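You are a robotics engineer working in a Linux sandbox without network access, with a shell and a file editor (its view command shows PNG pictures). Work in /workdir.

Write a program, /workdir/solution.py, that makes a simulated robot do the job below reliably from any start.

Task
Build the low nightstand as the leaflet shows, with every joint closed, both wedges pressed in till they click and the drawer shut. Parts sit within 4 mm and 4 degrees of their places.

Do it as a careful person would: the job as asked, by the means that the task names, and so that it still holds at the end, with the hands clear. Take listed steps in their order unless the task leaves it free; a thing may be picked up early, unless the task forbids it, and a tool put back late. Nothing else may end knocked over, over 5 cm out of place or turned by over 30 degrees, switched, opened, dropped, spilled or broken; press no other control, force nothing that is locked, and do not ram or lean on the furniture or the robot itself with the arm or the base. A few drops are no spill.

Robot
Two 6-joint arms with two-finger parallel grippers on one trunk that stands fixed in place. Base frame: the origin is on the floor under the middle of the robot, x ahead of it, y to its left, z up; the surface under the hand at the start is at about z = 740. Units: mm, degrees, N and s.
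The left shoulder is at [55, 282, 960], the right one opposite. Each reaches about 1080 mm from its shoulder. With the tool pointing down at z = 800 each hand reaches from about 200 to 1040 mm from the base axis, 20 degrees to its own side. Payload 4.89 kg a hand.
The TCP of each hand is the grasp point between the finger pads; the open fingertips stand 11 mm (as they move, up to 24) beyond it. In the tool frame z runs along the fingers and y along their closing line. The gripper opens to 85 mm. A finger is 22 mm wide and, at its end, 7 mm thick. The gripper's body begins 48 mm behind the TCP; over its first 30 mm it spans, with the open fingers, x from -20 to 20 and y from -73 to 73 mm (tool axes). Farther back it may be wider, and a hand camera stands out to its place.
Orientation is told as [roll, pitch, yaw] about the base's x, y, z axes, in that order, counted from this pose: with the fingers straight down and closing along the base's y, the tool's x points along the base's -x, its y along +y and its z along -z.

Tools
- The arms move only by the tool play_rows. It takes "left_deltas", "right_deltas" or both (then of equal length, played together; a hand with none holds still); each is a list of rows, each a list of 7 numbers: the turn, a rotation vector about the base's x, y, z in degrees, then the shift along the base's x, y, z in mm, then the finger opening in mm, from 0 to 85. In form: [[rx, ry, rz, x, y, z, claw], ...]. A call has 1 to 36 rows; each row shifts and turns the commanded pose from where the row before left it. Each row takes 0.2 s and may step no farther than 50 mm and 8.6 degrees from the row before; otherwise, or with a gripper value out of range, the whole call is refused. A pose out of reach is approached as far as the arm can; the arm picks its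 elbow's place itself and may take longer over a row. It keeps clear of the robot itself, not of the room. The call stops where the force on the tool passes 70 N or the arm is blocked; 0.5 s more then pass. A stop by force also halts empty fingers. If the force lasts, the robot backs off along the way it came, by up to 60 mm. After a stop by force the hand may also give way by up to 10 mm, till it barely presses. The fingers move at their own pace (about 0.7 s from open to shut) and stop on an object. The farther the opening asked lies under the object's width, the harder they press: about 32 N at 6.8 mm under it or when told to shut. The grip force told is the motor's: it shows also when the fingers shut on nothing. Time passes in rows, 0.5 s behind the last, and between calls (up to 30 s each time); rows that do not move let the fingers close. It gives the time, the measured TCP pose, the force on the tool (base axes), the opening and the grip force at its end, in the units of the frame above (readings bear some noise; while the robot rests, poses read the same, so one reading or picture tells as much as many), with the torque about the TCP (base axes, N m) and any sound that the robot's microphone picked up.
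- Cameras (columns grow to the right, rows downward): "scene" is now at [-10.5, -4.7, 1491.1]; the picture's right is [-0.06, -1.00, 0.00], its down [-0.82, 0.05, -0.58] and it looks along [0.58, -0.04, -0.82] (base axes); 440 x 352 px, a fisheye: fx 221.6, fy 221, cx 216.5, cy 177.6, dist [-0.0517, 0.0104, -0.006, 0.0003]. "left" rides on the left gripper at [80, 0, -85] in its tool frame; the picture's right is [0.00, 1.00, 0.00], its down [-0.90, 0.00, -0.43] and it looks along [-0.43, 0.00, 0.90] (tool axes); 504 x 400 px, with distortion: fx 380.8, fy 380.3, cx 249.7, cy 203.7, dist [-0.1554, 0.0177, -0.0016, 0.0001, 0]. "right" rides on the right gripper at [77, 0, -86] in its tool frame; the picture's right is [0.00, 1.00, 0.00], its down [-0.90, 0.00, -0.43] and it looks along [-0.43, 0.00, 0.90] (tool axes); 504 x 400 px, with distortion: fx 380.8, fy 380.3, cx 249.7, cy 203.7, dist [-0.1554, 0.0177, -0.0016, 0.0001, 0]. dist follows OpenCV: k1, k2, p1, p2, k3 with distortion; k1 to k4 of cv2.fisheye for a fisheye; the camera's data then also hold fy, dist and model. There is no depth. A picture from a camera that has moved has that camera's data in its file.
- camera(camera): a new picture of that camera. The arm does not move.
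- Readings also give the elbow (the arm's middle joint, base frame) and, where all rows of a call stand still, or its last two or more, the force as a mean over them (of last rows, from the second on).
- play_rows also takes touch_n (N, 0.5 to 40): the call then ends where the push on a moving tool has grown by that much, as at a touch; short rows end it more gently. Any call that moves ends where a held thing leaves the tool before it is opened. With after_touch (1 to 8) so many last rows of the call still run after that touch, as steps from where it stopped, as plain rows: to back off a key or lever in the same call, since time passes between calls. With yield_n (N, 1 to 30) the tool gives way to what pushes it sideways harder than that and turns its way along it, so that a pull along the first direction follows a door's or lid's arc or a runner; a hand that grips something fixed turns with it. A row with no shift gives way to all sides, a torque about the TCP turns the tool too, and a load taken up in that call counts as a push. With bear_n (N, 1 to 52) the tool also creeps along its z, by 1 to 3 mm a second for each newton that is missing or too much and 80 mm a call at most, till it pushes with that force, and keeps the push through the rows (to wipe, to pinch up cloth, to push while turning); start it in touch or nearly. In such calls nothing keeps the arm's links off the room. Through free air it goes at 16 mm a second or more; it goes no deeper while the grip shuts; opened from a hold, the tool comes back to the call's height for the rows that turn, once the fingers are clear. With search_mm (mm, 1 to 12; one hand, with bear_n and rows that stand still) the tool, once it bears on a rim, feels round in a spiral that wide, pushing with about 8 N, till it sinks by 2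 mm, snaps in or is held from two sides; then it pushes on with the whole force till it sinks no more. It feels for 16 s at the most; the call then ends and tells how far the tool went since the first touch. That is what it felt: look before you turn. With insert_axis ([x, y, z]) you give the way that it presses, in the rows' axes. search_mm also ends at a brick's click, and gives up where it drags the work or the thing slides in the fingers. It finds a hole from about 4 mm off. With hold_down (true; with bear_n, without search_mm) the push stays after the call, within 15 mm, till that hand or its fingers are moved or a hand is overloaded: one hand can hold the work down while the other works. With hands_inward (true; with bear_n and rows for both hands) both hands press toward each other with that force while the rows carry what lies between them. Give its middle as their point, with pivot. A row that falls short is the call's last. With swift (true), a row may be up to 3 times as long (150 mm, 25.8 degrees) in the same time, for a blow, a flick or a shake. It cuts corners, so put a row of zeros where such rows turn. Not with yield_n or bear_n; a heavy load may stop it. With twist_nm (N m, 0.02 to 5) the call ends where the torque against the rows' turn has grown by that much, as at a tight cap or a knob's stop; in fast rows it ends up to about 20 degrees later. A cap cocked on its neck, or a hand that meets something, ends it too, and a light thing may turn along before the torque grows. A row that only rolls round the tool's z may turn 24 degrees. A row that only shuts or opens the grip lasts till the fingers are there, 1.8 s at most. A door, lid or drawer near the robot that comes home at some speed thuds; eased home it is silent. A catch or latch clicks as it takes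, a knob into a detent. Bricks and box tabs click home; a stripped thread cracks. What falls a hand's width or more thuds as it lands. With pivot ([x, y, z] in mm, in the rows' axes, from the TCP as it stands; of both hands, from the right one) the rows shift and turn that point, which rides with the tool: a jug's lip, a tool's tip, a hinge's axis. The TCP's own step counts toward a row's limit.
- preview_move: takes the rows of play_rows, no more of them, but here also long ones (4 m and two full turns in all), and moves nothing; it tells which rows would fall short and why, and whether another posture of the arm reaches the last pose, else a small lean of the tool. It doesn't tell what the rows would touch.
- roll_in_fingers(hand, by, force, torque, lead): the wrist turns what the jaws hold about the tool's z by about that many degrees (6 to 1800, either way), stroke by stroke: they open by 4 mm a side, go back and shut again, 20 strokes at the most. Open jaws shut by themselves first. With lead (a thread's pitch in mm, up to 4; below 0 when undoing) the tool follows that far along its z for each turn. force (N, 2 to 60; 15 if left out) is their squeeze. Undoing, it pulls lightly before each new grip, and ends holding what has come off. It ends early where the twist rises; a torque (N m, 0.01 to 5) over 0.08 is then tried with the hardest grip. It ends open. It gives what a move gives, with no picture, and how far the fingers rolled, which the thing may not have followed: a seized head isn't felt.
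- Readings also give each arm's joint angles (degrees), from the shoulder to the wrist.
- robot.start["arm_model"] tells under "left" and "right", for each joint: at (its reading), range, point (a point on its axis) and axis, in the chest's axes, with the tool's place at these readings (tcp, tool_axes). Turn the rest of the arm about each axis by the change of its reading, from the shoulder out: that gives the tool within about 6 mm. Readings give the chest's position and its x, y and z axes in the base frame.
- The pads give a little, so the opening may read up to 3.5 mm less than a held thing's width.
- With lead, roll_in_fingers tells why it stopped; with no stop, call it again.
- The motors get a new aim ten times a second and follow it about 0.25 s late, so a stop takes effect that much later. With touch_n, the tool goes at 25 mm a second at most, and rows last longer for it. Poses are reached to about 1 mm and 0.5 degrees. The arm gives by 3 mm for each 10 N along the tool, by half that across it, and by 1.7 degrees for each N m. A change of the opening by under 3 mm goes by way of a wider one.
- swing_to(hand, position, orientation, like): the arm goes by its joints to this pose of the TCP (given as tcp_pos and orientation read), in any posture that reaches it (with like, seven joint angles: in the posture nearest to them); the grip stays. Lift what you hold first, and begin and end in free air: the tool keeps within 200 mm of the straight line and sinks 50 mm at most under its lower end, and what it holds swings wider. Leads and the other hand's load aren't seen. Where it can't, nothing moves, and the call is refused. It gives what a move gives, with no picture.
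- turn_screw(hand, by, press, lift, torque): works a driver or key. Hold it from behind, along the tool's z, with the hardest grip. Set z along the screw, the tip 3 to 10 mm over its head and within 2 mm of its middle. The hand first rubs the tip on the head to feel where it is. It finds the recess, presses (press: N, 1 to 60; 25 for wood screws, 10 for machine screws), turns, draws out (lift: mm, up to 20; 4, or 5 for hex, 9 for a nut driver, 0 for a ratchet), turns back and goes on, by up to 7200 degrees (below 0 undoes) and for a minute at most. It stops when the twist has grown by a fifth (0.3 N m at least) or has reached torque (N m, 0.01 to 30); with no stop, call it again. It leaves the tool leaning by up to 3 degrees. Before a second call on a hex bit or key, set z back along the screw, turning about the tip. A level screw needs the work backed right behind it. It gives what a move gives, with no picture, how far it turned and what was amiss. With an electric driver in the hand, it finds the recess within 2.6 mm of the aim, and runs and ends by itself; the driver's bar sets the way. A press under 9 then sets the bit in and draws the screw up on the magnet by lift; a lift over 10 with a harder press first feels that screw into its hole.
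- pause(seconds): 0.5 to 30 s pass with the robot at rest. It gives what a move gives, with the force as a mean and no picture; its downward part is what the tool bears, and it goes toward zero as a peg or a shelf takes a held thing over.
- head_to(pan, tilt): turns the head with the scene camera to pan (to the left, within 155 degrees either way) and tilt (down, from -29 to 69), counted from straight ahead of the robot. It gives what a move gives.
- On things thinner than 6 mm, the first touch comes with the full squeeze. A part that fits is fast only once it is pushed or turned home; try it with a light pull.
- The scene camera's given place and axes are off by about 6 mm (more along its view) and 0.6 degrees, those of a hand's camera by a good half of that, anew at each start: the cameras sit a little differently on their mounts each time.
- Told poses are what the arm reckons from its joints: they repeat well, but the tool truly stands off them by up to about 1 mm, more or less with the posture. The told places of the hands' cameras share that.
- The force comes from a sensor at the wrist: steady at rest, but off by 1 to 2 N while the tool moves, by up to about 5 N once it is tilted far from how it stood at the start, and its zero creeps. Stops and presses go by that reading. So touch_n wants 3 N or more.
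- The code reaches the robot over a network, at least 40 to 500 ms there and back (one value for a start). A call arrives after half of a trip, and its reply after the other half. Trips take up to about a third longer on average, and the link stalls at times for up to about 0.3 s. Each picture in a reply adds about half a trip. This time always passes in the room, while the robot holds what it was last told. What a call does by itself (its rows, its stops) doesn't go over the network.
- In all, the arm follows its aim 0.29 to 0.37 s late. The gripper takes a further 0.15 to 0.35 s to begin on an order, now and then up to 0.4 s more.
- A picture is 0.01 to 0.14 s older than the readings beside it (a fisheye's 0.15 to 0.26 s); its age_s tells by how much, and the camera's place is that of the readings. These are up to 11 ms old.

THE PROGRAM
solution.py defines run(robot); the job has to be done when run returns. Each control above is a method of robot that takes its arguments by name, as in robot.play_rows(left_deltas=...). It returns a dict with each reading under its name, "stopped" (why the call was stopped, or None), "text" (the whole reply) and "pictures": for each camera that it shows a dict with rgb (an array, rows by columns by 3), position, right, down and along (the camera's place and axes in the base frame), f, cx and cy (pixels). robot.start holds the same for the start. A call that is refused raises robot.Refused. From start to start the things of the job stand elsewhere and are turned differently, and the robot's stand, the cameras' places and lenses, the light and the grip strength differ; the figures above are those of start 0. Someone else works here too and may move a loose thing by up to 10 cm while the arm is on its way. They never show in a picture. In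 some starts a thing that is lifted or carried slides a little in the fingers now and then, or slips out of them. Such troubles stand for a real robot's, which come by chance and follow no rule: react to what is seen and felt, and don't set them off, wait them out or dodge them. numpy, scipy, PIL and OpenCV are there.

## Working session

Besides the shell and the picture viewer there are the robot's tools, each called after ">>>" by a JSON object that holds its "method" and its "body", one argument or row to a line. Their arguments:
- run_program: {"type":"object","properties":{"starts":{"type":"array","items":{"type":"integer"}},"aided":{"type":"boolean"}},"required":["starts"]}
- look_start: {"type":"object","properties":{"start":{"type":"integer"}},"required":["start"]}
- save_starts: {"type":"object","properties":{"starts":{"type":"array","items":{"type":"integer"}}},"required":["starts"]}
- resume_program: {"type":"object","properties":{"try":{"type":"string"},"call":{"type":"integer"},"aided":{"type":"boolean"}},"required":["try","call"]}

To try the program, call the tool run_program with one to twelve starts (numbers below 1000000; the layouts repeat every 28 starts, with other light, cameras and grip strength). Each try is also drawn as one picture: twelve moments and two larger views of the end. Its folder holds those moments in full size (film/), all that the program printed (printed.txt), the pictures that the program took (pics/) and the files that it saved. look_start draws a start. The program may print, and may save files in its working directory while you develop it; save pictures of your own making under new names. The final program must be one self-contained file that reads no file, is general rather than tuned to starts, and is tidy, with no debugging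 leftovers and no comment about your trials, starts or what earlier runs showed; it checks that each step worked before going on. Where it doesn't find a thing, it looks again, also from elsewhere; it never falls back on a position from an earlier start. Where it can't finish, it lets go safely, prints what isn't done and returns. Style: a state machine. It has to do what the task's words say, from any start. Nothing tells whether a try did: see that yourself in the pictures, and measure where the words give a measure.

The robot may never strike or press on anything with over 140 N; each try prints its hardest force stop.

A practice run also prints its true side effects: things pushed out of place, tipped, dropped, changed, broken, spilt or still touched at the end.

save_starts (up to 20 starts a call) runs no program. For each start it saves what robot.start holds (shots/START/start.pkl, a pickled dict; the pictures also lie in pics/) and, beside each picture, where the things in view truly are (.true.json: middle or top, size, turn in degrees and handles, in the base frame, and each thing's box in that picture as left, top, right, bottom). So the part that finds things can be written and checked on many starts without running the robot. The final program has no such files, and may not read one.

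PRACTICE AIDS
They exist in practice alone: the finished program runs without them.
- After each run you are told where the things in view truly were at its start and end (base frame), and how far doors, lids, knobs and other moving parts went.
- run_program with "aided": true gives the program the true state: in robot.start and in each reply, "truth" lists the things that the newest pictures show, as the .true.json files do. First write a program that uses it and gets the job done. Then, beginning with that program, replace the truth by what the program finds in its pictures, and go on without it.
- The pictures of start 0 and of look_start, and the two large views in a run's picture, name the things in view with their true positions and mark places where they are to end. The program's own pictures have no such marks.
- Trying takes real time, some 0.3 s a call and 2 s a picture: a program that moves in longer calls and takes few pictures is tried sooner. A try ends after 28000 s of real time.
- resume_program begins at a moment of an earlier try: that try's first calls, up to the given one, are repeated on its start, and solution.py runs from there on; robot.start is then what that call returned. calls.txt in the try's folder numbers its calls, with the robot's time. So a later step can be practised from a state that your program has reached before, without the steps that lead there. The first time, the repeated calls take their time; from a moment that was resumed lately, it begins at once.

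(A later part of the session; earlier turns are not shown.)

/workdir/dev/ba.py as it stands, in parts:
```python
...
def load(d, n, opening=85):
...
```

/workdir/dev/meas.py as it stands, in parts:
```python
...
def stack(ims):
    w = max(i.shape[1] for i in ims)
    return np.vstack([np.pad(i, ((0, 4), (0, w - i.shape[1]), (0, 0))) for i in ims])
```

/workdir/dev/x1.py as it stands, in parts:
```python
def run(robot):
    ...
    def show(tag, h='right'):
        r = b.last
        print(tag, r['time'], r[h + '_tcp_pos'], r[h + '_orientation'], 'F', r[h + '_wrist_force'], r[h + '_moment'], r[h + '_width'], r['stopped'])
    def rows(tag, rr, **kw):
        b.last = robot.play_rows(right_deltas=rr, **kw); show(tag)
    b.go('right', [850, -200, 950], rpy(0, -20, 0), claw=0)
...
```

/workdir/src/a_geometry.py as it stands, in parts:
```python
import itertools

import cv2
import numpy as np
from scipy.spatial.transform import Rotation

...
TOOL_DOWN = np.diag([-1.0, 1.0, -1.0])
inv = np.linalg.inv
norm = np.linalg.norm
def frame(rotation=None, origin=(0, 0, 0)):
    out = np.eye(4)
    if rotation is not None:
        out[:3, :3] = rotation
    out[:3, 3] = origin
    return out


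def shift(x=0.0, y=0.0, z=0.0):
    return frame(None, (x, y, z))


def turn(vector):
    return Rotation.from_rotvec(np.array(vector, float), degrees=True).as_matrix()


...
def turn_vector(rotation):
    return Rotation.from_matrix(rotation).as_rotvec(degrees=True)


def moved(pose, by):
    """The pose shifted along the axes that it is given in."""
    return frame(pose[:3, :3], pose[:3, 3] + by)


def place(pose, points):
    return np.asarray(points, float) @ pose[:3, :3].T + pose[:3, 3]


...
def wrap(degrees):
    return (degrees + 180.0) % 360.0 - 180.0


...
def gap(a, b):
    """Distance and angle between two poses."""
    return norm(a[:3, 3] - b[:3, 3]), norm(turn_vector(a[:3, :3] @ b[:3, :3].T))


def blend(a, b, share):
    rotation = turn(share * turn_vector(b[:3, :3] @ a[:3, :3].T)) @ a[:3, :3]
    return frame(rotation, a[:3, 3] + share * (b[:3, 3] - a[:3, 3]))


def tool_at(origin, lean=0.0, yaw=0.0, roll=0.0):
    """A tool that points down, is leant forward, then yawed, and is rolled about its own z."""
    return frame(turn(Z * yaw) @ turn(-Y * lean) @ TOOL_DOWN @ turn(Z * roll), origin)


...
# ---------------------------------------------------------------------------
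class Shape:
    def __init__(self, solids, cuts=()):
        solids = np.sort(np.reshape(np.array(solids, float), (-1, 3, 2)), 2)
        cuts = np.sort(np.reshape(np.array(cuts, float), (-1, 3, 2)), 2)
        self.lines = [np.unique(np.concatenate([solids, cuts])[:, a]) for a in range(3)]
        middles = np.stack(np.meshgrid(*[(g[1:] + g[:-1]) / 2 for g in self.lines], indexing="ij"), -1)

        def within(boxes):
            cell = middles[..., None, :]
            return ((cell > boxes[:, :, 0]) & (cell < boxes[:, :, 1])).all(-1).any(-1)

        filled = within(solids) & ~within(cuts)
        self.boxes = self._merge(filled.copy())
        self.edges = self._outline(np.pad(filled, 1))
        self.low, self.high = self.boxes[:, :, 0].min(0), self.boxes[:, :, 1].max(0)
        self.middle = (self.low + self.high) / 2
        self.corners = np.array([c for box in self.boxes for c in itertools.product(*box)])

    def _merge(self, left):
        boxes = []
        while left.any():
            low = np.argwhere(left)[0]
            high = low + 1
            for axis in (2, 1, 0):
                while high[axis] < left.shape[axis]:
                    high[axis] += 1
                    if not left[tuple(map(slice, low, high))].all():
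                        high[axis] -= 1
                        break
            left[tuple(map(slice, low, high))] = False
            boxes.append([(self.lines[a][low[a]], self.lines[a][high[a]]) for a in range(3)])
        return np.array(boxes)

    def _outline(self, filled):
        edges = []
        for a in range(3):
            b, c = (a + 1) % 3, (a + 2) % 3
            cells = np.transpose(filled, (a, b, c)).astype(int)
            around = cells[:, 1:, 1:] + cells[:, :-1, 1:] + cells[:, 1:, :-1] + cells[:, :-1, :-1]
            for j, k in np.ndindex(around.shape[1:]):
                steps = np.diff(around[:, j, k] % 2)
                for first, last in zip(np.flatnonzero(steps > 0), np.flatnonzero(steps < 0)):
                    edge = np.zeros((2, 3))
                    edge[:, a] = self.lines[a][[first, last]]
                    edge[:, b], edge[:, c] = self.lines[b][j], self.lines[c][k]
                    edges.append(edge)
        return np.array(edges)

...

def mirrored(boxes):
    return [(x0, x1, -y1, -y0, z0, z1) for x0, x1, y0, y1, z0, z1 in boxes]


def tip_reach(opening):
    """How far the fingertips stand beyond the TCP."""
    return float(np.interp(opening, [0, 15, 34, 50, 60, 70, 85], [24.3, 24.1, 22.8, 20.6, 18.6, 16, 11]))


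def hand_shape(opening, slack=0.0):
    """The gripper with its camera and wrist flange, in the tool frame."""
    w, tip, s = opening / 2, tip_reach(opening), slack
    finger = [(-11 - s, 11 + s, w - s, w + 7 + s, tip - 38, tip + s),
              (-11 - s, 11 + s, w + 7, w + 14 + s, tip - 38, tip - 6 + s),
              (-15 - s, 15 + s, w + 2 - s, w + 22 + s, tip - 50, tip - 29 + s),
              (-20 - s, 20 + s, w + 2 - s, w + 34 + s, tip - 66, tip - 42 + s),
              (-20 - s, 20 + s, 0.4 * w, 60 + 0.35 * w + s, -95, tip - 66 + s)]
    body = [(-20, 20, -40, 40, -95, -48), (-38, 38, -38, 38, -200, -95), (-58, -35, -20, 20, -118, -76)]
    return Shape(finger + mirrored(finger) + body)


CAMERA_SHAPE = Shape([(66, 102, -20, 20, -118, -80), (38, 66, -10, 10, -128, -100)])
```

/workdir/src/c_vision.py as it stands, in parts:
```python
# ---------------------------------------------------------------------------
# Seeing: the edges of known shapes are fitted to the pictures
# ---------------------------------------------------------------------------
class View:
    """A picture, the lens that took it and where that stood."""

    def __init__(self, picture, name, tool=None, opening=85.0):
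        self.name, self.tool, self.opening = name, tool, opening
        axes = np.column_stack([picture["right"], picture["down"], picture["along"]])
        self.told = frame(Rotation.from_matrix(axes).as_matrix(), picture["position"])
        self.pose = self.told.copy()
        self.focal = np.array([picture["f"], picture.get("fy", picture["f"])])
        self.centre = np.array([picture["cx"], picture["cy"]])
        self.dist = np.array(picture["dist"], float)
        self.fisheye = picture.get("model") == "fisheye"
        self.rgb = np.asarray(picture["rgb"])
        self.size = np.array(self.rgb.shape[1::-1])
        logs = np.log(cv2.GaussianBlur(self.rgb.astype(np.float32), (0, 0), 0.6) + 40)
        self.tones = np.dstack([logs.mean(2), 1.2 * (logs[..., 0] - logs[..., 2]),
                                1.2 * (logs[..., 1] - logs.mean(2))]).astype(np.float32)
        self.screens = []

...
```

```bash
cd /workdir; python - <<'E'
import re
s=open('src/a_geometry.py').read()
s=s.replace("import itertools\n","import functools\nimport itertools\n")
old=s[s.index("class Shape:"):s.index("    def _merge(self, left):")]
new='''class Shape:
    def __init__(self, solids, cuts=()):
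        self.solids = np.sort(np.reshape(np.array(solids, float), (-1, 3, 2)), 2)
        self.cuts = np.sort(np.reshape(np.array(cuts, float), (-1, 3, 2)), 2)
        self.lines = [np.unique(np.concatenate([self.solids, self.cuts])[:, a]) for a in range(3)]
        self.boxes = self._merge(self._cells()) if len(cuts) else self.solids
        self.low, self.high = self.boxes[:, :, 0].min(0), self.boxes[:, :, 1].max(0)
        self.middle = (self.low + self.high) / 2
        self.corners = np.array([c for box in self.boxes for c in itertools.product(*box)])
        self.centroid = np.average(self.boxes.mean(2), 0, np.diff(self.boxes).prod((1, 2)))

    def _cells(self):
        """Which cells of the grid of all box faces are filled."""
        middles = np.stack(np.meshgrid(*[(g[1:] + g[:-1]) / 2 for g in self.lines], indexing="ij"), -1)

        def within(boxes):
            cell = middles[..., None, :]
            return ((cell > boxes[:, :, 0]) & (cell < boxes[:, :, 1])).all(-1).any(-1)

        return within(self.solids) & ~within(self.cuts)

'''
s=s.replace(old,new)
s=s.replace('''    def _outline(self, filled):
        edges = []
''','''    @functools.cached_property
    def edges(self):
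        filled, edges = np.pad(self._cells(), 1), []
''')
old=s[s.index("def mirrored(boxes):"):]
new='''def mirrored(boxes):
    return [(x0, x1, -y1, -y0, z0, z1) for x0, x1, y0, y1, z0, z1 in boxes]


class Solids:
    """Boxes with rounded edges, for collision checks. A leading array axis may count poses."""

    def __init__(self, centres, axes, halves, radii):
        count = centres.shape[:-1]
        self.centres, self.axes = centres, np.broadcast_to(axes, count + (3, 3))
        self.halves, self.radii = np.broadcast_to(halves, count + (3,)), np.broadcast_to(radii, count)

    @classmethod
    def of(cls, shape, poses):
        rotations = poses[..., None, :3, :3]
        centres = (rotations @ shape.boxes.mean(2)[..., None])[..., 0] + poses[..., None, :3, 3]
        return cls(centres, rotations, np.diff(shape.boxes)[..., 0] / 2, 0.0)

    @classmethod
    def rods(cls, starts, ends, radii):
        length = norm(ends - starts, axis=-1, keepdims=True)
        z = (ends - starts) / length
        x = np.cross(z, [0.31, 0.57, 0.76])
        x /= norm(x, axis=-1, keepdims=True)
        return cls((starts + ends) / 2, np.stack([x, np.cross(z, x), z], -1), length * Z / 2, np.array(radii))

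    @classmethod
    def joined(cls, groups):
        axis = groups[0].radii.ndim - 1
        return cls(*[np.concatenate([getattr(group, name) for group in groups], axis)
                     for name in ("centres", "axes", "halves", "radii")])

    def over(self, count):
        """The arrays with a leading axis of so many poses."""
        size = (count, self.radii.shape[-1])
        return [np.broadcast_to(a, size + tail) for a, tail in
                ((self.centres, (3,)), (self.axes, (3, 3)), (self.halves, (3,)), (self.radii, ()))]

    def clearance(self, other, cap):
        """For each pose the least gap to the other solids (by separating axes), up to the cap."""
        count = len(self.centres) if self.radii.ndim > 1 else 1
        (ca, ra, ha, sa), (cb, rb, hb, sb) = self.over(count), other.over(count)
        local = (ca[:, :, None, None, :] - cb[:, None, :, None, :]) @ rb[:, None]
        rough = (norm(np.maximum(np.abs(local[..., 0, :]) - hb[:, None], 0), axis=-1)
                 - (norm(ha, axis=-1) + sa)[:, :, None] - sb[:, None])
        n, i, j = np.nonzero(rough < cap)
        out = np.full(count, float(cap))
        if len(n):
            a, b = ra[n, i].swapaxes(1, 2), rb[n, j].swapaxes(1, 2)
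            apart = ca[n, i] - cb[n, j]
            outside = local[n, i, j] - np.clip(local[n, i, j], -hb[n, j, None], hb[n, j, None])
            ways = np.concatenate([a, b, np.cross(a[:, :, None], b[:, None]).reshape(-1, 9, 3), outside @ b], 1)
            length = norm(ways, axis=2, keepdims=True)
            ways = np.where(length > 1e-6, ways / np.maximum(length, 1e-6), a[:, :1])
            gaps = (np.abs(ways @ apart[..., None]) - np.abs(ways @ ra[n, i]) @ ha[n, i, :, None]
                    - np.abs(ways @ rb[n, j]) @ hb[n, j, :, None])
            np.minimum.at(out, n, gaps.max((1, 2)) - sa[n, i] - sb[n, j])
        return out
'''
s=s.replace(old,new)
open('src/a_geometry.py','w').write(s)
E
cat > src/a_kinematics.py <<'E'


# ---------------------------------------------------------------------------
# The robot's body
# ---------------------------------------------------------------------------
UPPER_ARM, FOREARM, WRIST_OFFSET, WRIST_LINK, TOOL_LENGTH = 425.0, 392.2, 133.6, 100.0, 242.0
JOINT_LOW = np.array([-60.0, -40, 14, -60, 16, -173])
JOINT_HIGH = np.array([100.0, 100, 150, 265, 164, 173])
PAD_LENGTH, PAD_WIDTH = 37.5, 22.0
CAMERA_SHAPE = Shape([(66, 102, -20, 20, -118, -80), (38, 66, -10, 10, -128, -100)])


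def tip_reach(opening):
    """How far the fingertips stand beyond the TCP."""
    return float(np.interp(opening, [0, 15, 34, 50, 60, 70, 85], [24.3, 24.1, 22.8, 20.6, 18.6, 16, 11]))


@functools.lru_cache(None)
def hand_shape(opening, slack=0.0):
    """The fingers and the gripper's body in the tool frame, grown by the slack."""
    w, tip, s = opening / 2, tip_reach(opening), slack
    finger = [(-11 - s, 11 + s, w - s, w + 7 + s, tip - 38, tip + s),
              (-11 - s, 11 + s, w + 7, w + 14 + s, tip - 38, tip - 6 + s),
              (-15 - s, 15 + s, w + 2 - s, w + 22 + s, tip - 50, tip - 29 + s),
              (-20 - s, 20 + s, w + 2 - s, w + 34 + s, tip - 66, tip - 42 + s)]
    body = [(-20 - s, 20 + s, -60 - 0.35 * w - s, 60 + 0.35 * w + s, -95, tip - 66 + s),
            (-38, 38, -38, 38, -135, -95), (-58, -35, -20, 20, -118, -76)]
    return Shape(finger + mirrored(finger) + body)


class Arm:
    """Kinematics of one arm with its elbow up; joint angles come six to a row."""

    def __init__(self, side):
        self.mirror = np.array([1.0, 1.0 if side == "right" else -1.0, 1.0])
        self.shoulder = np.array([60.0, -420.0, 960.0])

    def _mirrored(self, poses):
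        signs = np.append(self.mirror, 1)
        return poses * signs[:, None] * signs

    def _chain(self, joints):
        q = np.radians(joints).T[..., None]
        out, side = np.cos(q[0]) * X + np.sin(q[0]) * Y, np.cos(q[0]) * Y - np.sin(q[0]) * X
        elbow = self.shoulder + UPPER_ARM * (np.sin(q[1]) * out + np.cos(q[1]) * Z)
        wrist = elbow + FOREARM * (np.sin(q[1] + q[2]) * out + np.cos(q[1] + q[2]) * Z)
        pitch = q[1] + q[2] - q[3]
        link = np.cos(pitch) * out - np.sin(pitch) * Z
        z = np.cos(q[4]) * side - np.sin(q[4]) * (np.sin(pitch) * out + np.cos(pitch) * Z)
        x = -np.cos(q[5]) * link - np.sin(q[5]) * np.cross(z, link)
        return side, elbow, wrist, link, wrist + WRIST_OFFSET * side + WRIST_LINK * link, x, z

    def tools(self, joints):
        centre, x, z = self._chain(joints)[-3:]
        poses = np.tile(np.eye(4), (len(joints), 1, 1))
        poses[:, :3] = np.stack([x, np.cross(z, x), z, centre + TOOL_LENGTH * z], -1)
        return self._mirrored(poses)

    def joints(self, tools):
        """Joint angles for the tool poses, and how many degrees each stays within the limits."""
        tools = self._mirrored(tools)
        x, z = tools[:, :3, 0], tools[:, :3, 2]
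        centre = tools[:, :3, 3] - TOOL_LENGTH * z - self.shoulder
        radius = np.maximum(norm(centre[:, :2], axis=1), WRIST_OFFSET + 1)
        swing = np.arctan2(centre[:, 1], centre[:, 0]) - np.arcsin(WRIST_OFFSET / radius)
        out = np.outer(np.cos(swing), X) + np.outer(np.sin(swing), Y)
        bend = np.arccos(np.clip((z * np.cross(Z, out)).sum(1), -1, 1))
        pitch = np.arctan2(-(z * out).sum(1), -z[:, 2])
        link = np.cos(pitch)[:, None] * out - np.outer(np.sin(pitch), Z)
        wrist = centre - WRIST_LINK * link
        far, high = (wrist * out).sum(1), wrist[:, 2]
        cosine = (far ** 2 + high ** 2 - UPPER_ARM ** 2 - FOREARM ** 2) / (2 * UPPER_ARM * FOREARM)
        elbow = np.arccos(np.clip(cosine, -1, 1))
        lift = np.arctan2(far, high) - np.arctan2(FOREARM * np.sin(elbow), UPPER_ARM + FOREARM * np.cos(elbow))
        roll = np.arctan2(-(x * np.cross(z, link)).sum(1), -(x * link).sum(1))
        joints = np.degrees(np.column_stack([swing, lift, elbow, lift + elbow - pitch, bend, roll]))
        joints[:, 3] = wrap(joints[:, 3] - 100) + 100
        return joints, np.minimum(joints - JOINT_LOW, JOINT_HIGH - joints).min(1)

    def links(self, joints):
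        """The upper arm and forearm, and the wrist, as two sets of solids."""
        side, elbow, wrist, link, centre, _, z = self._chain(joints)
        inner = wrist + WRIST_OFFSET * side
        long = [(self.shoulder + 138 * side, elbow + 138 * side, 56), (elbow + 10 * side, elbow + 150 * side, 60),
                (elbow + 7 * side, wrist + 7 * side, 42)]
        short = [(wrist - 12 * side, inner - 6 * side, 43), (inner - 10 * link, centre + 10 * link, 43),
                 (centre - 20 * z, centre + 110 * z, 42)]
        return [Solids.rods(np.stack([rod[0] for rod in rods], 1) * self.mirror,
                            np.stack([rod[1] for rod in rods], 1) * self.mirror, [rod[2] for rod in rods])
                for rods in (long, short)]
E
cat > dev/env.py <<'E'
import sys, os, pickle, glob, json, time
os.environ['OMP_NUM_THREADS'] = '1'
for _f in sorted(glob.glob('/workdir/src/*.py')):
    exec(compile(open(_f).read(), _f, 'exec'))
np.set_printoptions(suppress=True, linewidth=200, precision=2)
E
cat > /tmp/t.py <<'E'
exec(open('/workdir/dev/env.py').read())
for s in range(6):
    st=pickle.load(open(f'/workdir/shots/{s}/start.pkl','rb'))
    for h in ('left','right'):
        a=Arm(h); q=np.delete(st[h+'_joint angles'],2)[None]
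        T=frame(Rotation.from_euler('xyz',st[h+'_orientation'],degrees=True).as_matrix()@TOOL_DOWN, st[h+'_tcp_pos'])
        print(h,gap(a.tools(q)[0],T), a.joints(T[None])[0]-q)
a=Arm('right'); T=tool_at([789.9,-200,948.8],19.9); print(a.joints(T[None]),[7.5, 32.3, 0.0, 84.5, 136.5, 92.6, 7.0])
q=np.random.uniform(JOINT_LOW,JOINT_HIGH,(1000,6)); q[:,1]=np.random.uniform(10,60,1000); q[:,2]=np.random.uniform(20,100,1000)
for h in ('left','right'):
    a=Arm(h); print(np.abs(a.joints(a.tools(q))[0]-q).max())
t=time.time(); S=Solids.joined(a.links(q)+[Solids.of(hand_shape(40),a.tools(q))]); W=Solids.joined([Solids.of(x,shift(900,-100*i,760)) for i,x in enumerate([BASE,POST,RIGHT_ARM,LEFT_ARM,DRAWER,RACK])]); print(W.radii.shape,S.radii.shape); c=S.clearance(W,30); print(time.time()-t,(c<30).mean())
E
python /tmp/t.py
```

```text
left (np.float64(0.6190968926911797), np.float64(3.5083546492674384e-15)) [[ 0.06  0.07 -0.03  0.04  0.    0.06]]
right (np.float64(0.5491045059441747), np.float64(2.568516983745531e-14)) [[ 0.02 -0.02 -0.05 -0.07  0.    0.02]]
left (np.float64(0.729806047727809), np.float64(0.1000000000000065)) [[ 0.04  0.03  0.01 -0.06  0.    0.04]]
right (np.float64(0.6953724098226512), np.float64(1.3197098228531465e-14)) [[ 0.06 -0.03  0.03 -0.01  0.    0.06]]
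left (np.float64(0.3518422972571776), np.float64(3.508354649267438e-15)) [[0.04 0.01 0.01 0.02 0.   0.04]]
right (np.float64(0.7214657446804348), np.float64(0.09511510051992655)) [[ 0.04  0.01  0.03 -0.06  0.    0.04]]
left (np.float64(0.5673951692685957), np.float64(1.3197098228531465e-14)) [[ 0.03  0.03 -0.1  -0.07  0.    0.03]]
right (np.float64(0.7864865182429455), np.float64(3.5083546492674376e-15)) [[ 0.05 -0.06  0.01 -0.05  0.    0.05]]
left (np.float64(0.8203088898940806), np.float64(0.09999999999998721)) [[ 0.04  0.02  0.03 -0.05 -0.    0.04]]
right (np.float64(0.5135413708780509), np.float64(1.3197098228531465e-14)) [[ 0.03 -0.04  0.02 -0.03  0.    0.03]]
left (np.float64(1.088106612732081), np.float64(0.1000000000000065)) [[ 0.11  0.03 -0.02 -0.09  0.    0.11]]
right (np.float64(0.44192488016597514), np.float64(0.1002745664444124)) [[-0.03 -0.05  0.03 -0.02 -0.01  0.07]]
(array([[  7.5 ,  32.22,  84.61, 136.57,  92.55,   7.06]]), array([65.39])) [7.5, 32.3, 0.0, 84.5, 136.5, 92.6, 7.0]
1.8829382497642655e-13
1.8829382497642655e-13
(46,) (1000, 17)
0.2902255058288574 0.02
```

```bash
cd /workdir; sed -i 's/392.2, 133.6, 100.0/392.2, 134.0, 100.0/' src/a_kinematics.py
sed -i 's/^from scipy.spatial.transform import Rotation/from scipy.sparse.csgraph import dijkstra\nfrom scipy.spatial.transform import Rotation/' src/a_geometry.py
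cat > src/b_parts.py <<'E'


# ---------------------------------------------------------------------------
# The parts, each in the axes of the finished nightstand: x to its back, y to its left, z up
# ---------------------------------------------------------------------------
BASE = Shape([(-125, 125, -150, 150, 0, 38)],
             [(102, 118, 123, 143, 3, 38), (102, 118, -143, -123, 3, 38)])
POST = Shape([(-15, 15, -17, 17, 0, 270), (-8, 8, -10, 10, -34, 298)],
             [(-4.4, 4.4, 10, 17, 0, 270), (-2.3, 2.3, -10, 10, 282, 298)])
BOARD = Shape([(-4, 4, -121.5, 121.5, 0, 90)])
ARM_SOLIDS = [(-216, 15, -17, 17, 0, 28), (-216, -15.2, -17, -1, -80, 0), (-211, -20, -1, 27, -10, 0),
              (-215, -20, -1, 33, -80, -73), (-215, -20, -1, 17.5, -73, -60)]
ARM_CUTS = [(-8.2, 8.2, -10.3, 10.3, 0, 28), (-140, -60, 9, 17, 0, 28)]
RIGHT_ARM = Shape(ARM_SOLIDS, ARM_CUTS)
LEFT_ARM = Shape(mirrored(ARM_SOLIDS), mirrored(ARM_CUTS))
WEDGE = Shape([(-3, 3, -9.5, 9.5, 0, 34)])
PANEL = Shape([(-114.5, 114.5, -114.5, 114.5, 0, 14), (-37, 37, -122.5, 122.5, 0, 14)])
DRAWER = Shape([(-18, 0, -150, 150, 0, 99.5), (0, 195, -112.8, 112.8, 0, 52)], [(0, 187, -104.5, 104.5, 5, 52)])
WEDGE_BLOCK = Shape([(-20, 20, -60, 60, 0, 20)])
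RACK = Shape([(-60, 60, -100, 100, 0, 27)],
             [(-60, 60, y - 4.5, y + 4.5, 6, 27) for y in (-75, -25, 25)] + [(-60, 60, 67.5, 82.5, 6, 27)])
TABLE_Z = 740.0
TABLE = Shape([(690, 1400, -740, 553, TABLE_Z - 60, TABLE_Z)])
BACKDROP = Shape([(1175, 1400, -740, -100, TABLE_Z, 1150), (1350, 1400, -900, 900, TABLE_Z, 1800)])


class Thing:
    """Something on the table, or in a hand, or seated in the base (its carrier)."""

    def __init__(self, name, shape, pose):
        self.name, self.shape, self.local, self.carrier = name, shape, pose, None

    @property
    def pose(self):
        return self.local if self.carrier is None else self.carrier.pose @ self.local

    @pose.setter
    def pose(self, pose):
        self.local = pose if self.carrier is None else inv(self.carrier.pose) @ pose

    @property
    def middle(self):
        return place(self.pose, self.shape.middle)

    def pass_to(self, carrier):
        pose = self.pose
        self.carrier = carrier
        self.pose = pose
E
cat > src/d_motion.py <<'E'


# ---------------------------------------------------------------------------
# Moving the hands
# ---------------------------------------------------------------------------
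JOINT_SWEEP = np.array([16.0, 15, 10, 6, 5, 3])   # mm that the hand or its load moves for a degree
SAFE_GAP = 22.0


class Trouble(Exception):
    """A step did not work out."""


class Slipped(Trouble):
    """What a hand held has left it."""


class Space:
    """The room that one arm has among given solids, with a given opening and load (shape, pose in the tool)."""

    def __init__(self, arm, obstacles, opening, load=None):
        self.arm, self.obstacles, self.load = arm, obstacles, load
        self.hand = hand_shape(round(opening))

    def clearance(self, joints, cap=SAFE_GAP):
        tools = self.arm.tools(joints)
        long, short = self.arm.links(joints)
        front = [Solids.of(self.hand, tools), Solids.of(CAMERA_SHAPE, tools)]
        gaps = []
        if self.load:
            shape, poses = self.load[0], tools @ self.load[1]
            front.append(Solids.of(shape, poses))
            gaps.append(front[-1].clearance(short, cap))
        gaps.append(Solids.joined(front).clearance(long, cap))
        gaps.append(Solids.joined([long, short, *front]).clearance(self.obstacles, cap))
        return np.min(gaps, 0)

    def tool_clearance(self, tools, cap=SAFE_GAP):
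        """The clearance at tool poses; far below 0 where they are out of reach."""
        joints, slack = self.arm.joints(np.asarray(tools))
        out = np.full(len(joints), -99.0)
        if (slack > 0).any():
            out[slack > 0] = self.clearance(joints[slack > 0], cap)
        return out

    def overhang(self, joints):
        """How far the load's middle is outside the part of the table that would catch it."""
        if not self.load:
            return np.zeros(len(joints))
        middles = (self.arm.tools(joints) @ self.load[1] @ np.append(self.load[0].centroid, 1))[:, :2]
        return np.maximum(TABLE.low[:2] + 80 - middles, middles - TABLE.high[:2] + 80).max(1).clip(0)

    def route(self, start, goal):
        """Corners of a free way through joint space, or None: the shortest way through a random roadmap."""
        ends = np.array([start, goal])
        end_gaps, overhang = self.clearance(ends), self.overhang(ends).max() + 25

        def free(joints):
            away = norm((joints[:, None] - ends) * JOINT_SWEEP, axis=2)
            needed = (end_gaps - 1.5 + 0.06 * away).min(1).clip(None, SAFE_GAP - 2)
            return (self.clearance(joints) >= needed) & (self.overhang(joints) <= overhang)

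        def passable(a, b):
            count = int(norm((b - a) * JOINT_SWEEP) / 16) + 2
            steps = np.linspace(a, b, count)
            return free(steps[2::5]).all() and free(steps).all() if count > 8 else free(steps).all()

        if passable(start, goal):
            return ends
        random = np.random.default_rng(0)
        for spread in (70, 140, 260):
            nodes = start + random.uniform(-0.15, 1.15, (500, 1)).clip(0, 1) * (goal - start)
            nodes[:, 1] -= random.uniform(0, spread / 9, 500)
            nodes += random.normal(0, 0.6, (500, 6)) * spread / JOINT_SWEEP * random.uniform(0.3, 1, (500, 1))
            nodes = nodes[((nodes > JOINT_LOW) & (nodes < JOINT_HIGH)).all(1)]
            nodes = np.vstack([ends, nodes[free(nodes)][:90]])
            lengths = norm((nodes[:, None] - nodes) * JOINT_SWEEP, axis=2) + 30
            lengths[0, 1] = lengths[1, 0] = 0
            checked = set()
            for _ in range(350):
                before = dijkstra(lengths, indices=0, return_predecessors=True)[1]
                if before[1] < 0:
                    break
                way = [1]
                while way[-1]:
                    way.append(before[way[-1]])
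                for a, b in zip(way, way[1:]):
                    if (a, b) not in checked and not passable(nodes[a], nodes[b]):
                        lengths[a, b] = lengths[b, a] = 0
                        break
                    checked |= {(a, b), (b, a)}
                else:
                    return nodes[way[::-1]]
        return None


class Hand:
    """One arm with its gripper and camera."""

    def __init__(self, bench, side):
        self.bench, self.side, self.arm = bench, side, Arm(side)
        self.aim, self.opening, self.load = self.pose, min(self.width, 85.0), None
        self.lens = View(bench.reading["pictures"][side])
        self.mount = inv(self.pose) @ self.lens.told
        self.mount_error = np.zeros(6)

    def reads(self, name):
        return np.array(self.bench.reading[f"{self.side}_{name}"], float)

    @property
    def pose(self):
        rotation = Rotation.from_euler("xyz", self.reads("orientation"), degrees=True).as_matrix()
        return frame(rotation @ TOOL_DOWN, self.reads("tcp_pos"))

    @property
    def joints(self):
        return np.delete(self.reads("joint angles"), 2)

    @property
    def width(self):
        return float(self.reads("width"))

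    @property
    def force(self):
        return self.reads("wrist_force")

    @property
    def other(self):
        return self.bench.left if self.side == "right" else self.bench.right

    def solids(self, joints=None, opening=None):
        """The whole arm as an obstacle, as it stands or at the given joint angles."""
        joints = (self.joints if joints is None else joints)[None]
        tools = self.arm.tools(joints)
        shapes = hand_shape(round(self.width if opening is None else opening)), CAMERA_SHAPE
        body = Solids.joined(self.arm.links(joints) + [Solids.of(shape, tools) for shape in shapes])
        return Solids(body.centres[0], body.axes[0], body.halves[0], body.radii[0])

    def space(self, opening=None, without=(), alone=False):
        obstacles = [self.bench.solids([self.load, *without])] + ([] if alone else [self.other.solids()])
        load = self.load and (self.load.shape, self.load.local)
        return Space(self.arm, Solids.joined(obstacles), self.width if opening is None else opening, load)

    def play(self, poses, opening=None, **options):
        """Plays a row for each pose; tells why it was stopped, if it was."""
        if opening is not None:
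            self.opening = float(np.clip(opening, 0, 85))
        for first in range(0, len(poses), 36):
            rows = []
            for pose in poses[first:first + 36]:
                step = [*turn_vector(pose[:3, :3] @ self.aim[:3, :3].T), *(pose[:3, 3] - self.aim[:3, 3])]
                rows.append([float(value) for value in step] + [self.opening])
                self.aim = pose
            stopped = self.bench.call("play_rows", **{self.side + "_deltas": rows}, **options)["stopped"]
            if stopped or {"bear_n", "yield_n"} & set(options) or gap(self.aim, self.pose)[0] > 12:
                self.aim = self.pose
            if self.load and self.width < self.load.held_width - 3.5:
                raise Slipped(f"the {self.load.name} slipped out of the {self.side} hand")
            if stopped:
                return stopped
        return None

    def steps_to(self, target, step, start=None):
        start = self.aim if start is None else start
        distance, angle = gap(start, target)
        count = max(1, int(np.ceil(max(distance / step, angle / min(8, step / 3)))))
        return [blend(start, target, (i + 1) / count) for i in range(count)]

    def line(self, target, step=12.0, opening=None, **options):
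        """A straight move of so many mm a row."""
        return self.play(self.steps_to(target, step), opening, **options)

    def glide(self, target, step=12.0, opening=None):
        """A straight move that is to meet nothing."""
        stopped = self.line(target, step, opening)
        if stopped:
            raise Trouble(f"the {self.side} hand was stopped: {stopped}")

    def grip(self, opening):
        self.play([self.aim], opening)

    def travel(self, target, opening=None):
        """Goes to a pose by a free way, slowly where things are near."""
        goal, slack = self.arm.joints(target[None])
        if slack[0] < -1:
            raise Trouble(f"a pose is out of the {self.side} hand's reach")
        space = self.space(max(self.width, opening or 0))
        corners = space.route(self.arm.joints(self.aim[None])[0][0], goal[0])
        if corners is None:
            raise Trouble(f"the {self.side} hand has no free way")
        poses = []
        for a, b in zip(corners, corners[1:]):
            joints = np.linspace(a, b, int(norm((b - a) * JOINT_SWEEP) / 4) + 2)
            tools = self.arm.tools(joints)
            shifts = norm(np.diff(tools[:, :3, 3], axis=0), axis=1)
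            turns = norm(turn_vector(tools[1:, :3, :3] @ tools[:-1, :3, :3].swapaxes(1, 2)), axis=1)
            pace = np.interp(space.clearance(joints[1:], 50), [5, 50], [0.3, 1]) * (0.8 if self.load else 1)
            rows = np.append(0, np.cumsum(np.maximum(shifts / 46, turns / 8) / pace))
            count = int(np.ceil(rows[-1])) + 1
            marks = np.interp(np.arange(1, count + 1), [0, 1, count - 1, count], [0, 0.5, rows[-1] - 0.5, rows[-1]]
                              ) if count > 2 else np.linspace(0, rows[-1], count + 1)[1:]
            poses += list(self.arm.tools(a + np.interp(marks, rows, np.linspace(0, 1, len(rows)))[:, None] * (b - a)))
        stopped = self.play(poses[:-1] + [target], opening)
        if stopped or gap(self.pose, target)[0] > 6:
            raise Trouble(f"the {self.side} hand did not get where it should: {stopped}")

    def camera_at(self, tool):
        return tool @ self.mount @ small_move(self.mount_error)

    def look(self):
        picture = self.bench.call("camera", camera=self.side)["pictures"][self.side]
        view = View(picture, self)
        view.screens = self.bench.screens()
        return view
E
python - <<'E'
s=open('/workdir/src/c_vision.py').read()
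old=s[s.index("    def __init__(self, picture, name"):s.index("        self.focal")]
new='''    def __init__(self, picture, hand=None):
        axes = np.column_stack([picture["right"], picture["down"], picture["along"]])
        self.told = frame(Rotation.from_matrix(axes).as_matrix(), picture["position"])
        self.hand, self.own_error = hand, np.zeros(6)
        self.pose = self.told @ small_move(hand.mount_error) if hand else self.told
'''
s=s.replace(old,new)
s="\n\n"+s
open('/workdir/src/c_vision.py','w').write(s)
s=open('/workdir/src/a_geometry.py').read()
s=s.replace('''def moved(pose, by):''','''def small_move(six):
    return frame(turn(six[3:]), six[:3])


def moved(pose, by):''')
open('/workdir/src/a_geometry.py','w').write(s)
E
```

```text
(no output)
```

```bash
cd /workdir; cat > src/e_bench.py <<'E'


class Bench:
    """The robot's latest readings and what is known of the things before it."""

    def __init__(self, robot):
        self.robot, self.reading = robot, robot.start
        self.left, self.right = self.hands = Hand(self, "left"), Hand(self, "right")
        self.furniture = [Thing("table", TABLE, np.eye(4)), Thing("backdrop", BACKDROP, np.eye(4))]
        self.things = []

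    def call(self, control, **arguments):
        try:
            reply = getattr(self.robot, control)(**arguments)
        except self.robot.Refused as refusal:
            raise Trouble(f"{control} was refused: {refusal}") from refusal
        if "left_tcp_pos" in reply:
            self.reading = reply
        return reply

    def solids(self, without=()):
        return Solids.joined([Solids.of(thing.shape, thing.pose)
                              for thing in self.furniture + self.things if thing not in without])

    def screens(self):
        """The hands, as things that hide others."""
        return [(hand_shape(round(hand.width), 2.0), hand.pose) for hand in self.hands]
E
cat > dev/build.py <<'E'
"""python dev/build.py [extra files...] -> solution.py"""
import sys, glob
files = sorted(glob.glob('/workdir/src/*.py')) + sys.argv[1:]
open('/workdir/solution.py', 'w').write(''.join(open(f).read() + ('\n\n' if f in sys.argv else '') for f in files))
E
cat > dev/x2.py <<'E'

import pickle, time
def eye(hand, target, distance, elevation, azimuth):
    tool = tool_at((0, 0, 0), 64.5 - elevation, azimuth)
    camera = tool @ hand.mount
    return moved(tool, np.array(target) - distance * camera[:3, 2] - camera[:3, 3])
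SURVEY = [('right', (940, -110, 760), 450, 62, 15), ('right', (900, -200, 760), 380, 55, 70), ('right', (920, -350, 760), 430, 70, 0),
          ('right', (920, -560, 760), 450, 68, 0), ('right', (900, -480, 760), 380, 55, -70), ('right', (920, -380, 760), 360, 35, -10),
          ('left', (920, 400, 780), 450, 65, 0), ('left', (880, 380, 780), 400, 55, 65), ('left', (900, 200, 800), 420, 40, -20),
          ('left', (900, 150, 790), 430, 65, -10), ('left', (880, 50, 770), 430, 55, -65), ('left', (850, -60, 760), 360, 45, -20)]
def run(robot):
    b = Bench(robot)
    b.things = [Thing('clutter', Shape([(700, 1200, -740, 553, 740, 850), (770, 1030, 230, 265, 740, 985)]), np.eye(4))]
    out = []
    for side, *spec in SURVEY:
        h = getattr(b, side)
        if side == 'left' and b.right.pose[1, 3] > -380: b.right.travel(tool_at((650, -450, 1050)))
        t = time.time()
        h.travel(eye(h, *spec))
        r = robot.camera(camera=side)
        out.append((side, b.reading, r))
        print(side, spec, b.reading['time'], time.time() - t, gap(h.pose, h.aim))
    pickle.dump((robot.start, out), open('survey.pkl', 'wb'))
E
cat > /tmp/t.py <<'E'
exec(open('/workdir/dev/env.py').read()); exec(open('/workdir/dev/x2.py').read())
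class R: start=pickle.load(open('/workdir/shots/0/start.pkl','rb'))
b=Bench(R)
b.things = [Thing('clutter', Shape([(700, 1200, -740, 553, 740, 850), (770, 1030, 230, 265, 740, 985)]), np.eye(4))]
for side,*spec in SURVEY:
    h=getattr(b,side); T=eye(h,*spec); q,s=h.arm.joints(T[None]); print(side,T[:3,3],q,s,h.space(alone=True).clearance(q,100))
E
python /tmp/t.py
```

```text
right [ 814.6  -143.07 1073.95] [[10.5  43.42 40.33 86.24 89.8  -4.5 ]] [26.33] [100.]
right [ 856.21 -318.95  998.52] [[ -5.19  41.91  54.43  98.8   80.82 -74.99]] [40.43] [100.]
right [ 842.13 -349.5  1070.16] [[-4.54 47.27 32.12 73.91 90.43 -4.52]] [18.12] [100.]
right [ 823.84 -559.48 1085.78] [[-19.91  43.58  36.84  77.14  91.19 -19.88]] [22.84] [99.04]
right [ 857.09 -360.73  998.52] [[-2.73 42.69 53.41 99.8  98.76 66.99]] [39.41] [97.34]
right [ 738.59 -347.55  929.33] [[ -4.2   23.67 107.52 160.57  92.85   5.05]] [42.48] [64.34]
left [ 808.11  401.31 1102.53] [[-8.86 35.75 48.33 83.59 90.08 -8.86]] [34.33] [100.]
left [ 820.73  255.94 1037.26] [[ 5.05 38.93 54.04 96.24 98.93 69.8 ]] [40.04] [39.59]
left [ 698.68  274.66 1025.75] [[ -2.43  12.57 102.74 138.15  80.9  -20.59]] [47.26] [71.26]
left [ 798.38  169.24 1094.4 ] [[ 8.87 41.7  39.51 80.71 90.01 -1.13]] [25.51] [98.97]
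left [ 815.8   190.77 1051.82] [[  4.54  37.76  54.25  96.72  81.74 -60.12]] [40.25] [55.]
left [707.82  -6.9  961.21] [[ 23.84  33.11  80.97 133.53  91.28   3.62]] [66.89] [97.17]
```

```bash
cd /workdir; python dev/build.py dev/x2.py
```

```text
(no output)
```

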